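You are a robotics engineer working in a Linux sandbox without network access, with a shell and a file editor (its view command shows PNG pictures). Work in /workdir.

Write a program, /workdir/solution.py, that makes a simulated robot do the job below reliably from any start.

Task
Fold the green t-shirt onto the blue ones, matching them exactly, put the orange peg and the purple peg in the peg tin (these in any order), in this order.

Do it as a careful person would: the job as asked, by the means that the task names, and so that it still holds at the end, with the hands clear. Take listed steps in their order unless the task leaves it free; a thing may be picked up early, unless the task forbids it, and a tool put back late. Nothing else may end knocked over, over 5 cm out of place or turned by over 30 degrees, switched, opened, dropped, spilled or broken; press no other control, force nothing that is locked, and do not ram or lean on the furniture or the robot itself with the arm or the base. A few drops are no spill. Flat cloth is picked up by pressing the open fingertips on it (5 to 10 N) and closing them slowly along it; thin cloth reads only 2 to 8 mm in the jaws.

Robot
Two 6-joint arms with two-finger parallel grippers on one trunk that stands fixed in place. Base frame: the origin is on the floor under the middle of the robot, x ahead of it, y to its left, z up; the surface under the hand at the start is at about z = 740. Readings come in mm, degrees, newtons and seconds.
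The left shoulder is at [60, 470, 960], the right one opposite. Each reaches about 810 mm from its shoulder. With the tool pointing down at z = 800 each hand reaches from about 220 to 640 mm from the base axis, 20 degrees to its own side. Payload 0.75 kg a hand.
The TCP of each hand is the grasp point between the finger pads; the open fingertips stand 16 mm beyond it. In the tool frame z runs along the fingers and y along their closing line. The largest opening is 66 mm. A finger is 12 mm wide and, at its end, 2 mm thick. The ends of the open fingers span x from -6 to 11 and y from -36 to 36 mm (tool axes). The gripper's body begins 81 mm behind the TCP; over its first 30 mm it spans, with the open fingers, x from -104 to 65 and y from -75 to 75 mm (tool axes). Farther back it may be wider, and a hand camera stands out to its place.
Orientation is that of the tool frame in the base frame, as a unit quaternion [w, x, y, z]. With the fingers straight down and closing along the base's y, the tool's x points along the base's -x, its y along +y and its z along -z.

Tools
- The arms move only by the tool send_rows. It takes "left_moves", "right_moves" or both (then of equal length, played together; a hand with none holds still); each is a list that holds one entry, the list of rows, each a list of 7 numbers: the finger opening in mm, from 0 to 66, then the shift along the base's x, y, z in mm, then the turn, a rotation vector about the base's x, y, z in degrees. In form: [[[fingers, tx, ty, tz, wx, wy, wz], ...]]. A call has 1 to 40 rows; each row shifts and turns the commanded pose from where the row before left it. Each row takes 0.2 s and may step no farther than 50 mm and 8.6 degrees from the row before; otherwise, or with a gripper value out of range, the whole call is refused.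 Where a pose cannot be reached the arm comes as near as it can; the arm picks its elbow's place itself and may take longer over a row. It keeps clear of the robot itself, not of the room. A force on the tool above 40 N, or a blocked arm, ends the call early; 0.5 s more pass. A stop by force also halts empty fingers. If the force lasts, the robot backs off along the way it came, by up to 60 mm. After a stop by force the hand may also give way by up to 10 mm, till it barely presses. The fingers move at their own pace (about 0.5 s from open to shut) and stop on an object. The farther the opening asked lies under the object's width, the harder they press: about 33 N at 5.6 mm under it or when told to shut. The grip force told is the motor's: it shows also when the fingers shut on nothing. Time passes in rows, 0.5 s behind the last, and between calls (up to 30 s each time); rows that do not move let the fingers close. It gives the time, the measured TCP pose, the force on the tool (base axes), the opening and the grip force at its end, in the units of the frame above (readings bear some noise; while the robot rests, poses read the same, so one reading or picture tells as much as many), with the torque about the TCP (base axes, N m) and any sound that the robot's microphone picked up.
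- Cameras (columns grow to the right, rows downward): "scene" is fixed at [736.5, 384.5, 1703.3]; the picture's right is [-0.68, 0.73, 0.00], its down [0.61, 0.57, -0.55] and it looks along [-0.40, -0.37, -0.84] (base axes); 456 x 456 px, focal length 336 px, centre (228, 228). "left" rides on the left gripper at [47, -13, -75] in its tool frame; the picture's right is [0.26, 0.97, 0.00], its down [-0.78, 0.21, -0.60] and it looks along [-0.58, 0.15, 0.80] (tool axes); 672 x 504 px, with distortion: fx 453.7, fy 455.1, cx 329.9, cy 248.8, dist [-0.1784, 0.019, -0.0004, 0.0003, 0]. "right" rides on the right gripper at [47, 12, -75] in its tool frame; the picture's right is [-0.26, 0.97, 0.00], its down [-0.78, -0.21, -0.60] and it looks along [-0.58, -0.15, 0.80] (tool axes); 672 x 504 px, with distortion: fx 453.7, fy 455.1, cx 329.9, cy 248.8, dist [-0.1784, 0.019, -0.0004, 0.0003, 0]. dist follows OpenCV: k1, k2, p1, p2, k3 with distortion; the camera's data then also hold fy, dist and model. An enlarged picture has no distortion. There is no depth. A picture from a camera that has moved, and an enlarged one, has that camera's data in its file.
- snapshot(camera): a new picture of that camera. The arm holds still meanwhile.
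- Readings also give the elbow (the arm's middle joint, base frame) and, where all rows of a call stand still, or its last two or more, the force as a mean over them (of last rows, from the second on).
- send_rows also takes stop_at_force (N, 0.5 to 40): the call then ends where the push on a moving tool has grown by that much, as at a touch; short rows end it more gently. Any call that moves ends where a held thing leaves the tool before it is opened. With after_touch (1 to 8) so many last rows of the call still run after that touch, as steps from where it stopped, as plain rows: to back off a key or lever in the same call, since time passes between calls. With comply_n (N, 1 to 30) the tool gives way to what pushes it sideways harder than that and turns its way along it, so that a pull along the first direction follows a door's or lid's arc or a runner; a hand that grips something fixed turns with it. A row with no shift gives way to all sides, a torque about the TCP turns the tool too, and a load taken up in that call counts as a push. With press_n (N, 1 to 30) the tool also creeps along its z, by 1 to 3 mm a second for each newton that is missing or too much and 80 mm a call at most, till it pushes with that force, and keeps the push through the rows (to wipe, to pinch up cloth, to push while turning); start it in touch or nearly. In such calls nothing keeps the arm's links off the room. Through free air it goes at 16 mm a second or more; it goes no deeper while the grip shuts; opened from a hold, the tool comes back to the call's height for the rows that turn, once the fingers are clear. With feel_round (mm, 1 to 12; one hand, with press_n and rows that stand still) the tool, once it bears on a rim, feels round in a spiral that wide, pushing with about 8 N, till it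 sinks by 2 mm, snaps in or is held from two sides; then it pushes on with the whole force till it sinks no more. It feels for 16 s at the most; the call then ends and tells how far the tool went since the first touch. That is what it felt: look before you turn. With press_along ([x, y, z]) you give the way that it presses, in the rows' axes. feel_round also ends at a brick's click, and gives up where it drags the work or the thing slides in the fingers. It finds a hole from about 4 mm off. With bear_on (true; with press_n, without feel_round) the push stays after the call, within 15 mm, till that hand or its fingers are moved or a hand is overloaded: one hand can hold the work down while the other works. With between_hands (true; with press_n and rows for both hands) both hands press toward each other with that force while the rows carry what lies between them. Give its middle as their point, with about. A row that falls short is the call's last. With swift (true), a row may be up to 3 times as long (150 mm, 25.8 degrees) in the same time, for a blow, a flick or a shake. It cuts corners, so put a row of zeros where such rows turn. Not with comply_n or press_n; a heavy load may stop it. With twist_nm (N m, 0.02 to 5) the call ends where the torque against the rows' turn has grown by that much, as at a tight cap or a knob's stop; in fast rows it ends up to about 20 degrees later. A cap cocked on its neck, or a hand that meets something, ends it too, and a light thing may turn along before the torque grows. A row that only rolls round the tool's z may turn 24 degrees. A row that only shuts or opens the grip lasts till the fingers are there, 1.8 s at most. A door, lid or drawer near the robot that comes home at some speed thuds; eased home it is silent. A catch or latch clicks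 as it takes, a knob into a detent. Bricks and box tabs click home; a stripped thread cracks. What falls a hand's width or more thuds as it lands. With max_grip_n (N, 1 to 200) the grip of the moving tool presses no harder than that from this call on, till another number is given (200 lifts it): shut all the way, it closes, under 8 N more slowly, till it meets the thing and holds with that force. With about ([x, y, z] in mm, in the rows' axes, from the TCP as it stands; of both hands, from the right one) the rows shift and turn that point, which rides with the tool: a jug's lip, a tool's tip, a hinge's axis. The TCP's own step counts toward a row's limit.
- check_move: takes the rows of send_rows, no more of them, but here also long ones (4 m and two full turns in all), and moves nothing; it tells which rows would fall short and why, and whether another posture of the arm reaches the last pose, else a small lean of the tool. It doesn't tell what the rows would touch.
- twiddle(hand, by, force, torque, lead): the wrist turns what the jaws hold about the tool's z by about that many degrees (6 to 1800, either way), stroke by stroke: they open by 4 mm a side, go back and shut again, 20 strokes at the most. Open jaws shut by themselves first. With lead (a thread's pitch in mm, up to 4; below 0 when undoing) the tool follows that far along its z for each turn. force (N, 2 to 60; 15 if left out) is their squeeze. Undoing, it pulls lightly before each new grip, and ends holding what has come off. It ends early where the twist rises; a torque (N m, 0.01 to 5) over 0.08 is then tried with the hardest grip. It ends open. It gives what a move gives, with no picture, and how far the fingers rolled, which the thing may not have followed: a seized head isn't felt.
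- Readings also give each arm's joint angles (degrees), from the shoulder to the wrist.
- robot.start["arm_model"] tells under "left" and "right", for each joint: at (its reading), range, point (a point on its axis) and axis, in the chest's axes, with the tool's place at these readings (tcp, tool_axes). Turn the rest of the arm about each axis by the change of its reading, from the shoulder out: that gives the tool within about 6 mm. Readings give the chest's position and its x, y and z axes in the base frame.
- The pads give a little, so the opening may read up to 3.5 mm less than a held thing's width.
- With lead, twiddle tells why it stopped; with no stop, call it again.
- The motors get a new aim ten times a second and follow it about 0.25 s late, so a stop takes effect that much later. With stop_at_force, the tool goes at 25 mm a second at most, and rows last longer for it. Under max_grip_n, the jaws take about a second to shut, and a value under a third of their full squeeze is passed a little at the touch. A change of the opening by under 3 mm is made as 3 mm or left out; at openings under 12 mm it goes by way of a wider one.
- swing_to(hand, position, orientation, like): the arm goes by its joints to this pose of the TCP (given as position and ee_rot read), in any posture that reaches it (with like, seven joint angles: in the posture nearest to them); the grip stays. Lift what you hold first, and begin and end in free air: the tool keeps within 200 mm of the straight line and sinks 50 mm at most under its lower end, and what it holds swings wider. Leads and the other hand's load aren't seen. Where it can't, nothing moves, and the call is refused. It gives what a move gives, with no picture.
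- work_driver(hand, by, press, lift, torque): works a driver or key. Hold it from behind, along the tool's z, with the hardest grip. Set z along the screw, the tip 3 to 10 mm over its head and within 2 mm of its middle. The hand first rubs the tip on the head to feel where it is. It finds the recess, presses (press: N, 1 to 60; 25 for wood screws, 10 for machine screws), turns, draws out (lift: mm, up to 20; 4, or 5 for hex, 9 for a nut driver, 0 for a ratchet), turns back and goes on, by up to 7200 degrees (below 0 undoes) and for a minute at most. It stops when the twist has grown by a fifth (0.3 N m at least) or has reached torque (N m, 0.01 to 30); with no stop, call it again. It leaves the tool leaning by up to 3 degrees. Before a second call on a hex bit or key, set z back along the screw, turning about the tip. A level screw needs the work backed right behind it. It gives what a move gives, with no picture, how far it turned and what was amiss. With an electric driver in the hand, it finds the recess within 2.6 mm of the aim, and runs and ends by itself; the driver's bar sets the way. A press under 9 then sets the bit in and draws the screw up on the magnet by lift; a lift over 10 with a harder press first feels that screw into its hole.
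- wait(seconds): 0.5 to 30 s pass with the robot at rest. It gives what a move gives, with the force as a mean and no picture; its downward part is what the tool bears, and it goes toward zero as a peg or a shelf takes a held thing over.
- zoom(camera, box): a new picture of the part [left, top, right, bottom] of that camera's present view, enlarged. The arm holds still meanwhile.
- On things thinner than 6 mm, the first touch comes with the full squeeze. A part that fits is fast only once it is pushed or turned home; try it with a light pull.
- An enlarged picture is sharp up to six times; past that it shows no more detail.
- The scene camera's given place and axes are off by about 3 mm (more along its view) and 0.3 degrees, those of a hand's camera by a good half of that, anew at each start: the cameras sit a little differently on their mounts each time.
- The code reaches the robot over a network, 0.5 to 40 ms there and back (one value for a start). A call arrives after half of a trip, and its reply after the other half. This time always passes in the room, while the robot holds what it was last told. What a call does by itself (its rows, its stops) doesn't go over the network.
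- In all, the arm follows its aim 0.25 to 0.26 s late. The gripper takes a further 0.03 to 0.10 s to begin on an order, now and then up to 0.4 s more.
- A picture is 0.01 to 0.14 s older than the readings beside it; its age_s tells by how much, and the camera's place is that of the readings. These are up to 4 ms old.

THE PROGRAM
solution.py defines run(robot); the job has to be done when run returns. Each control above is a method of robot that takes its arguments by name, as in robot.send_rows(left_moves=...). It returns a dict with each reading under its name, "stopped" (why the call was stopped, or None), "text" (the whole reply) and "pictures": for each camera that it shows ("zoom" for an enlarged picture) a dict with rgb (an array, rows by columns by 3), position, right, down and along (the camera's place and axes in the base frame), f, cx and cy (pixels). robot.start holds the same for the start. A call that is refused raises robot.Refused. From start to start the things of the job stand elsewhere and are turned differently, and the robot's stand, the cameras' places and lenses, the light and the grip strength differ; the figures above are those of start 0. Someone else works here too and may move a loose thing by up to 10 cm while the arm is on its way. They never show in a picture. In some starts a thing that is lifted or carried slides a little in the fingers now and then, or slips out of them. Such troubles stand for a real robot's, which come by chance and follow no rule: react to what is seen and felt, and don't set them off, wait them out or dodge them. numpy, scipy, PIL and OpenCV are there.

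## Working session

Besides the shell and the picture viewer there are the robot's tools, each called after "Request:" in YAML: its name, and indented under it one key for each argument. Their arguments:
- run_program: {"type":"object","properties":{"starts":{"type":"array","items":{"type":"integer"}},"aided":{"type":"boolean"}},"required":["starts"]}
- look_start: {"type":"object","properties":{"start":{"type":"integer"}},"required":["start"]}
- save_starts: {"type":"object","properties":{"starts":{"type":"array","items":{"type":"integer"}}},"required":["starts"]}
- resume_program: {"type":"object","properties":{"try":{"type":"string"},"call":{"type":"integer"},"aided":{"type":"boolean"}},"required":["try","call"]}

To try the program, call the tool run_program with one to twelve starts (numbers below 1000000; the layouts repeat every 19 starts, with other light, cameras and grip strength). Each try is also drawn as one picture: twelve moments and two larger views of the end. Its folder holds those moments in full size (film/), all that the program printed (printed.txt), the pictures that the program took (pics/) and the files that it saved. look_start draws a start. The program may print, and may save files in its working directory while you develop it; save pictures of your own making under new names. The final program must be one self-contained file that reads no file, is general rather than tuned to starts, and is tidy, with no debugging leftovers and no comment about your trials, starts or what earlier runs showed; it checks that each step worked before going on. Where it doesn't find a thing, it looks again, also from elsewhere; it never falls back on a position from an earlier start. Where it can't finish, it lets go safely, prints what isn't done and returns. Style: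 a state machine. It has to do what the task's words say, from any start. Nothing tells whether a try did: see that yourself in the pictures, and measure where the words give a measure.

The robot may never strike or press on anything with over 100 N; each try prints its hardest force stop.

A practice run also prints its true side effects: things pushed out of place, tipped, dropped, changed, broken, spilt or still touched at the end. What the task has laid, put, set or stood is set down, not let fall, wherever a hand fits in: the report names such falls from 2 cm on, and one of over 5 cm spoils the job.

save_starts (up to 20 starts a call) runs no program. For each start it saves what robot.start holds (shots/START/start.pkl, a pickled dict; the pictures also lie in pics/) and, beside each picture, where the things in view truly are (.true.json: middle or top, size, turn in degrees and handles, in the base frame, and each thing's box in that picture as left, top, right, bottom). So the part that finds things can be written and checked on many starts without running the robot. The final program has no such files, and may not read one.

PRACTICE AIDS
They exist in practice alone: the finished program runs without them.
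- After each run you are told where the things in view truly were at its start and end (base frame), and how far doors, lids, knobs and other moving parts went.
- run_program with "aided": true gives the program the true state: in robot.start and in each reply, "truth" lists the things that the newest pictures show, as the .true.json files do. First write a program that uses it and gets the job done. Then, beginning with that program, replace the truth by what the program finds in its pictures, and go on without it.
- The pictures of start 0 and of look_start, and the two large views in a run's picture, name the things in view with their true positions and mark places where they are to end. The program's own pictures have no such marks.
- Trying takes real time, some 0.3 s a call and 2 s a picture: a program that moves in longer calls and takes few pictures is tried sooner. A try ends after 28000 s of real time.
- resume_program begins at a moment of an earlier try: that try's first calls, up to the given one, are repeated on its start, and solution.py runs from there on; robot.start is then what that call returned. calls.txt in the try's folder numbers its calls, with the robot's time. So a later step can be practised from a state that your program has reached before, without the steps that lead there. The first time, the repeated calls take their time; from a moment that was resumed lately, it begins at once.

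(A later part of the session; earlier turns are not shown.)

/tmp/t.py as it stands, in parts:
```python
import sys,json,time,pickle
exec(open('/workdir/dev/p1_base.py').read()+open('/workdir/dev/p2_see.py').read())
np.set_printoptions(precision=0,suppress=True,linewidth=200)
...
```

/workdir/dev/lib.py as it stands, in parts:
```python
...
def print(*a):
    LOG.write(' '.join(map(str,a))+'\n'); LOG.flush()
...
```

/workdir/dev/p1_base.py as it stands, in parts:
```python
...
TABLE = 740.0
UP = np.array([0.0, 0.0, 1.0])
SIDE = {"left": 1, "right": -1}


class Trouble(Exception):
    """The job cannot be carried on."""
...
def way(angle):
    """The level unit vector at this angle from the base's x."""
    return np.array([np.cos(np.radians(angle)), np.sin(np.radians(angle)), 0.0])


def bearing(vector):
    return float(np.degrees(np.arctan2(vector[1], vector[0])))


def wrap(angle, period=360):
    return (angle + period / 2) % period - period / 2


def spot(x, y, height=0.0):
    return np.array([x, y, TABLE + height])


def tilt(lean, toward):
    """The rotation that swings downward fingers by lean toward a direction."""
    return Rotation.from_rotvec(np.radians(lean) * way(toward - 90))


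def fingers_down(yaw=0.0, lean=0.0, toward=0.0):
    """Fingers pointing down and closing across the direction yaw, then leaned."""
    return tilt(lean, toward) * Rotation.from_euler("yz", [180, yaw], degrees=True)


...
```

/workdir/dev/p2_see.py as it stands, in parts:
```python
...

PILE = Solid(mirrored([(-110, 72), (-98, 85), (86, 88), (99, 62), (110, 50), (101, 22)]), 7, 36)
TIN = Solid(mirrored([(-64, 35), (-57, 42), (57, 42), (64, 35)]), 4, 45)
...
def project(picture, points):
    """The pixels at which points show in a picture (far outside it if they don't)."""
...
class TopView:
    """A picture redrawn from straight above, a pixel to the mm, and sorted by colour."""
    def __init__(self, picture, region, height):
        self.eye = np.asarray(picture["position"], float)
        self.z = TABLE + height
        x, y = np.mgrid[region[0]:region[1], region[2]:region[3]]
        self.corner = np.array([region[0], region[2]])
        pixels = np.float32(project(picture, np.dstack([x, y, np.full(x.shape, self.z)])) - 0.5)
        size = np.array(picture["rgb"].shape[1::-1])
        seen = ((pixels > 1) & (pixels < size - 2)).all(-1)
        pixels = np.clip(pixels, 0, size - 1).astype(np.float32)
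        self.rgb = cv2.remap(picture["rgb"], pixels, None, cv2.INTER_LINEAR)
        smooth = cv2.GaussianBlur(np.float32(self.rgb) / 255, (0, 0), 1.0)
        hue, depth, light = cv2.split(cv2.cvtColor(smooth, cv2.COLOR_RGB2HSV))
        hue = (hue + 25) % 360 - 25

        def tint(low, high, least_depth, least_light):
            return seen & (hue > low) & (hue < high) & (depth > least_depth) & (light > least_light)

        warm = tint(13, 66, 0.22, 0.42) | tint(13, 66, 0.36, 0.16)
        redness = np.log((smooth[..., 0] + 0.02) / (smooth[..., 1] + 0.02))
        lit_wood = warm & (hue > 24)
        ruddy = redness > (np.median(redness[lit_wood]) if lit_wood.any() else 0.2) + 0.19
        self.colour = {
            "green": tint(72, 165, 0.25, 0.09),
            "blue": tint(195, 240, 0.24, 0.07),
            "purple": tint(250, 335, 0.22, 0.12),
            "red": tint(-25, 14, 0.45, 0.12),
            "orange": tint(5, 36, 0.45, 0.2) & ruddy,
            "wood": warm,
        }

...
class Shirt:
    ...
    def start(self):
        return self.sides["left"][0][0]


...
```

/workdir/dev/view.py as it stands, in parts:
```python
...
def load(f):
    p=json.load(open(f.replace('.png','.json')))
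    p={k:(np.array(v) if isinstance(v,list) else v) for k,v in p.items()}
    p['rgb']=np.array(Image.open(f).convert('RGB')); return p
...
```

```bash
cd /workdir; python3 - <<'E'
s=open('dev/p2_see.py').read()
s=s.replace("[(-110, 72), (-98, 85), (86, 88), (99, 62), (110, 50), (101, 22)]","[(-112, 72), (-100, 85), (82, 88), (95, 62), (106, 50), (97, 22)]")
s=s.replace('''        pixels = np.clip(pixels, 0, size - 1)''','''        for z in BODY_HEIGHTS:
            seen &= x + (self.eye[0] - x) * max(z - self.z, 0) / (self.eye[2] - self.z) > BODY_FRONT
        pixels = np.clip(pixels, 0, size - 1)''')
s=s.replace('''        warm = tint(13, 66, 0.22, 0.42) | tint(13, 66, 0.36, 0.16)
        redness = np.log((smooth[..., 0] + 0.02) / (smooth[..., 1] + 0.02))
        lit_wood = warm & (hue > 24)
        ruddy = redness > (np.median(redness[lit_wood]) if lit_wood.any() else 0.2) + 0.19
''','''        lit_wood = tint(24, 66, 0.2, 0.42)

        def of_wood(values, otherwise):
            return np.median(values[lit_wood]) if lit_wood.any() else otherwise

        redness = np.log((smooth[..., 0] + 0.02) / (smooth[..., 1] + 0.02))
        ruddy = redness > of_wood(redness, 0.2) + 0.19
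        usual = of_wood(depth, 0.4)
''')
s=s.replace('"wood": warm,','"wood": tint(13, 66, 0.55 * usual, 0.42) | tint(13, 66, 0.8 * usual, 0.16),')
open('dev/p2_see.py','w').write(s)
s=open('dev/p1_base.py').read()
s=s.replace('''SIDE = {"left": 1, "right": -1}
''','''SIDE = {"left": 1, "right": -1}
BODY_FRONT, BODY_HEIGHTS = 180.0, (776.0, 840.0)  # the robot's trunk overhangs the table
''')
open('dev/p1_base.py','w').write(s)
E
cat > dev/p3_move.py <<'E'
# ---------------------------------------------------------------- moving

FINGERTIPS = np.array([0.0, 0.0, 16.0])                 # from the TCP, in tool axes
WRIST_BEHIND_TIPS, WRIST_REACH = 216.0, 584.0
JOINTS = [0, 1, 3, 4, 5, 6]                             # those of the seven readings that move
DEAD_BAND = np.array([0.2, 1.25, 0.9, 0.1, 0.4, 0.1])   # how far each joint trails its command
HAND_CORNERS = np.array([(x, y, z) for z in (-97, -127) for x, y in
                         ((25, 75), (25, -75), (-25, 75), (-25, -75), (65, 0), (-104, 0))])


@dataclass
class Step:
    """Where a hand's fingertips go next; what is left out stays as it is."""
    tip: np.ndarray = None
    turn: Rotation = None
    opening: float = None
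    rows: int = 1         # at least so many
    stride: float = 35.0  # mm a row at most


class Arm:
    """One arm: its readings, and rows that allow for its soft, sticking joints."""

    def __init__(self, hand, start):
        model, chest = start["arm_model"][hand], np.array(start["chest position"])
        self.hand = hand
        self.zero = np.array(model["at"])[JOINTS]
        self.limits = np.array(model["range"])[JOINTS]
        self.pivots = np.array(model["point"])[JOINTS] + chest
        self.axes = np.array(model["axis"])[JOINTS]
        self.axes /= np.linalg.norm(self.axes, axis=1)[:, None]
        self.tcp = np.array(model["tcp"]) + chest
        self.tool = Rotation.from_matrix(np.array(model["tool_axes"]).T).as_matrix()
        self.shoulder = self.pivots[1]
        self.read(start)
        self.opening = float(np.clip(self.width, 0, 66))
        self.start_afresh()

    def read(self, reply):
        w, x, y, z = reply[self.hand + "_ee_rot"]
        self.turn = Rotation.from_quat([x, y, z, w])
        self.tip = np.array(reply[self.hand + "_position"]) + self.turn.apply(FINGERTIPS)
        self.width = reply[self.hand + "_width"]
        self.push = reply[self.hand + "_wrist_force"][2]
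        self.joints = self.solve(self.tip, self.turn,
                                 np.array(reply[self.hand + "_joint angles"])[JOINTS])

    def start_afresh(self):
        """Take the measured pose for the commanded one, as the robot does after a stop."""
        self.aim, self.aim_turn, self.aim_joints = self.tip.copy(), self.turn, self.joints.copy()
        self.sent, self.sent_turn = self.tip - self.turn.apply(FINGERTIPS), self.turn
        self.slack, self.bias = np.zeros(6), np.zeros(6)

    def forward(self, joints):
        """The TCP, the tool's axes and the Jacobian at these joint angles."""
        turn, shift, axes, pivots = np.eye(3), np.zeros(3), [], []
        own_turns = Rotation.from_rotvec(self.axes * np.radians(joints - self.zero)[:, None])
        for axis, pivot, own in zip(self.axes, self.pivots, own_turns.as_matrix()):
            axes.append(turn @ axis)
            pivots.append(turn @ pivot + shift)
            shift, turn = shift + turn @ (pivot - own @ pivot), turn @ own
        tcp, axes = turn @ self.tcp + shift, np.array(axes)
        return tcp, turn @ self.tool, np.vstack([np.cross(axes, tcp - pivots).T, 200 * axes.T])

    def solve(self, tip, turn, joints):
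        """Joint angles for a pose of the fingertips, found from these on."""
        goal, goal_axes = tip - turn.apply(FINGERTIPS), turn.as_matrix()
        for _ in range(30):
            tcp, axes, jacobian = self.forward(joints)
            miss = np.r_[goal - tcp, 200 * Rotation.from_matrix(goal_axes @ axes.T).as_rotvec()]
            if np.linalg.norm(miss) < 0.1:
                break
            step = np.degrees(np.linalg.solve(jacobian.T @ jacobian + 25 * np.eye(6),
                                              jacobian.T @ miss))
            joints = joints + step * min(1, 15 / np.abs(step).max())
            joints = np.clip(joints, self.limits[:, 0] + 3, self.limits[:, 1] - 3)
        return joints

    def heading(self, tip):
        return bearing(tip - self.shoulder)

    def within_reach(self, tip, turn):
        """The turn, leaned away from the shoulder as far as it takes to reach tip."""
        for lean in range(0, 56):
            leaned = tilt(lean, self.heading(tip)) * turn
            wrist = tip - leaned.apply([0, 0, WRIST_BEHIND_TIPS])
            if np.linalg.norm(wrist - self.shoulder) <= WRIST_REACH:
                return leaned
        raise Trouble(f"the {self.hand} hand cannot reach {np.round(tip)}")

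    def give(self):
        """By how many mm a newton of downward push bends the arm at its aim."""
        return (np.linalg.norm((self.aim - self.shoulder)[:2]) / 550) ** 3

    def row(self, tip, turn, opening):
        """The row that takes the fingertips on to this pose."""
        joints = self.solve(tip, self.within_reach(tip, turn), self.aim_joints)
        self.slack = np.clip(self.slack + (joints - self.aim_joints) / 0.4, -1, 1)
        self.aim, self.aim_turn, self.aim_joints, self.opening = tip, turn, joints, opening
        tcp, axes, _ = self.forward(joints + DEAD_BAND * self.slack + self.bias)
        shift = tcp - self.sent
        twist = (Rotation.from_matrix(axes) * self.sent_turn.inv()).as_rotvec(degrees=True)
        shift *= 49.5 / max(np.linalg.norm(shift), 49.5)
        twist *= 8.5 / max(np.linalg.norm(twist), 8.5)
        self.sent = self.sent + shift
        self.sent_turn = Rotation.from_rotvec(twist, degrees=True) * self.sent_turn
        return [float(value) for value in (opening, *shift, *twist)]

    def rows_needed(self, step):
        far = 0 if step.tip is None else np.linalg.norm(step.tip - self.aim)
        angle = 0 if step.turn is None else np.degrees((step.turn * self.aim_turn.inv()).magnitude())
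        return int(np.ceil(max(step.rows, far / step.stride, angle / 7)))

    def rows(self, step, count):
        tip, turn, opening = self.aim, self.aim_turn, self.opening
        shift = np.zeros(3) if step.tip is None else step.tip - tip
        twist = np.zeros(3) if step.turn is None else (step.turn * turn.inv()).as_rotvec()
        widening = 0 if step.opening is None else step.opening - opening
        return [self.row(tip + t * shift, Rotation.from_rotvec(t * twist) * turn, opening + t * widening)
                for t in np.arange(1, count + 1) / count]

    def note_press(self):
        """A press has moved the command: it now lies below the touch by the arm's give."""
        sunk = UP * (self.tip[2] - max(self.push - 3, 0) * self.give() - self.aim[2])
        self.aim, self.sent = self.aim + sunk, self.sent + sunk
        self.aim_joints = self.solve(self.aim, self.within_reach(self.aim, self.aim_turn),
                                     self.aim_joints)

    def hides(self, tip, eye, points):
        """The share of the points that the arm would hide from eye, pointing down at tip."""
        out, wrist = way(self.heading(tip)), tip + WRIST_BEHIND_TIPS * UP
        span = wrist - self.shoulder
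        apart = np.linalg.norm(span)
        rise = (UP * (span @ out) - out * span[2]) / apart
        elbow = self.shoulder + span / 2 + rise * np.sqrt(max(303 ** 2 - apart ** 2 / 4, 0))
        parts = [(p, 60) for a, b in ((self.shoulder, elbow), (elbow, wrist))
                 for p in np.linspace(a, b, 7)]
        parts += [(tip + 35 * UP, 50), (tip + 120 * UP, 95), (tip + 125 * UP + 80 * out, 55)]
        rays = (points - eye) / np.linalg.norm(points - eye, axis=1)[:, None]
        return np.any([np.linalg.norm(np.cross(rays, p - eye), axis=1) < r for p, r in parts], 0).mean()


def clears_body(tip, turn):
    """Whether the gripper keeps off the robot's trunk in this pose."""
    corners = tip + turn.apply(HAND_CORNERS)
    return not np.any((corners[:, 0] < BODY_FRONT + 18) & (corners[:, 2] < BODY_HEIGHTS[1] + 18))


class Rig:
    """Both arms and the cameras."""

    def __init__(self, robot):
        self.robot = robot
        self.scene = robot.start["pictures"]["scene"]
        self.arm = {hand: Arm(hand, robot.start) for hand in SIDE}

    def play(self, paths, settle=False, press=None):
        """Play a list of steps for each hand. False if the robot stopped early.

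        With settle, the miss at the end, in free air, is allowed for in later moves.
        With press, the tool keeps pushing down with that many newtons.
        """
        arms = [self.arm[hand] for hand in paths]
        rows = {arm.hand: [] for arm in arms}
        for steps in zip(*paths.values()):
            count = max(arm.rows_needed(step) for arm, step in zip(arms, steps))
            for arm, step in zip(arms, steps):
                rows[arm.hand] += arm.rows(step, count)
        options = {"press_n": press, "press_along": [0, 0, -1]} if press else {}
        for first in range(0, len(rows[arms[0].hand]), 40):
            moves = {hand + "_moves": [own[first:first + 40]] for hand, own in rows.items()}
            reply = self.robot.send_rows(**moves, **options)
            for arm in self.arm.values():
                arm.read(reply)
            if reply["stopped"]:
                for arm in arms:
                    arm.start_afresh()
                return False
        for arm in arms:
            if press:
                arm.note_press()
            elif settle:
                arm.bias += 0.7 * np.clip(arm.aim_joints - arm.joints, -2, 2)
        return True

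    def move(self, hand, *steps, **options):
        return self.play({hand: steps}, **options)

    def travel(self, hand, tip, turn, opening=None, height=110.0):
        """Go over everything on the table to a pose in free air."""
        arm = self.arm[hand]
        level = max(TABLE + height, min(arm.aim[2], tip[2]))
        steps = []
        if np.linalg.norm((tip - arm.aim)[:2]) > 60:
            if arm.aim[2] < level - 5:
                steps.append(Step(np.r_[arm.aim[:2], level]))
            over = np.r_[tip[:2], max(level, tip[2])]
            steps += self.swing(arm, steps[0].tip if steps else arm.aim, over, turn)
        steps.append(Step(tip, turn, opening, rows=2, stride=25))
        if not self.move(hand, *steps, settle=True):
            raise Trouble(f"the {hand} arm was stopped on its way")

    @staticmethod
    def swing(arm, start, end, turn):
        """Steps along a line that turn the wrist the way its range allows."""
        def split(rotation):
            along = rotation.apply([0, 0, 1])
            lean = tilt(np.degrees(np.arccos(min(-along[2], 1))), bearing(along))
            return lean.as_rotvec(), bearing((lean.inv() * rotation).apply([-1, 0, 0]))

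        (lean0, yaw0), (lean1, yaw1) = split(arm.aim_turn), split(turn)
        yaw0, yaw1 = (arm.heading(p) + wrap(yaw - arm.heading(p)) for p, yaw in ((start, yaw0), (end, yaw1)))
        count = 1 + int(abs(yaw1 - yaw0) // 60)
        return [Step(start + t * (end - start), Rotation.from_rotvec(lean0 + t * (lean1 - lean0))
                     * fingers_down(yaw0 + t * (yaw1 - yaw0)), stride=45)
                for t in np.arange(1, count + 1) / count]

    def park(self, region, hands=tuple(SIDE)):
        """Raise the hands to their own sides, where they hide least of a region."""
        points = np.array([spot(x, y, 10) for x in np.linspace(*region[:2], 9)
                           for y in np.linspace(*region[2:], 9)])
        for hand in hands:
            arm = self.arm[hand]
            places = [arm.shoulder - 20 * UP + reach * way(SIDE[hand] * angle)
                      for angle in (-45, -20, 0, 20, 45) for reach in (330, 430)]
            place = min(places, key=lambda p: arm.hides(p, self.scene["position"], points)
                        + np.linalg.norm(p - arm.aim) / 15000)
            if np.linalg.norm(place - arm.aim) > 1:
                self.travel(hand, place, fingers_down(arm.heading(place)))

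    def scene_view(self, region, height):
        corners = project(self.scene, [spot(x, y, height) for x in region[:2] for y in region[2:]])
        size = np.array(self.scene["rgb"].shape[1::-1])
        low, high = np.clip(corners.min(0), 0, size), np.clip(corners.max(0), 0, size)
        half = np.clip((high - low).max(), 60, size.min()) / 2
        middle = np.clip((low + high) / 2, half, size - half)
        box = [int(edge) for edge in (*(middle - half), *(middle + half))]
        return TopView(self.robot.zoom(camera="scene", box=box)["pictures"]["zoom"], region, height)

    def hand_view(self, hand, region, height):
        return TopView(self.robot.snapshot(camera=hand)["pictures"][hand], region, height)


E
python3 - <<'E'
import pickle
s=pickle.load(open('/workdir/shots/7/start.pkl','rb')); print(list(s.keys())); print({k:(v if k!='rgb' else v.shape) for k,v in s['pictures']['left'].items()})
E
python3 /tmp/t.py | cut -c1-100 | sed -n '1p;5p;19p'
```

```text
['stopped', 'text', 'clock', 'left_position', 'left_ee_rot', 'left_wrist_force', 'left_ft_torque', 'left_width', 'left_grip_force', 'left_joint angles', 'left_elbow', 'right_position', 'right_ee_rot', 'right_wrist_force', 'right_ft_torque', 'right_width', 'right_grip_force', 'right_joint angles', 'right_elbow', 'chest position', 'chest axes', 'pictures', 'arm_model']
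{'position': array([ 343.9,  136.4, 1055.2]), 'right': array([-0.2521,  0.9677,  0.0125]), 'down': array([0.7817, 0.196 , 0.592 ]), 'along': array([ 0.5704,  0.1589, -0.8059]), 'f': 453.7, 'cx': 329.9, 'cy': 248.8, 'fy': 455.1, 'dist': array([-0.1784,  0.019 , -0.0004,  0.0003,  0.    ]), 'model': 'radial', 'age_s': 0.041, 'rgb': (504, 672, 3)}
 0 shirt(-1,3,-0) orange(1,1,-1) purple(-1,1,-1) pile(-2,5,-2) tin(0,5,-1) 0.9s
 4 shirt(3,11,-0) orange(6,8,0) purple(3,8,1) pile(7,16,-3) tin(4,15,0) 0.6s
18 shirt(-4,2,0) orange(-5,2,1) purple(-5,2,0) pile(-7,1,-1) tin(-1,4,-0) 0.6s
```

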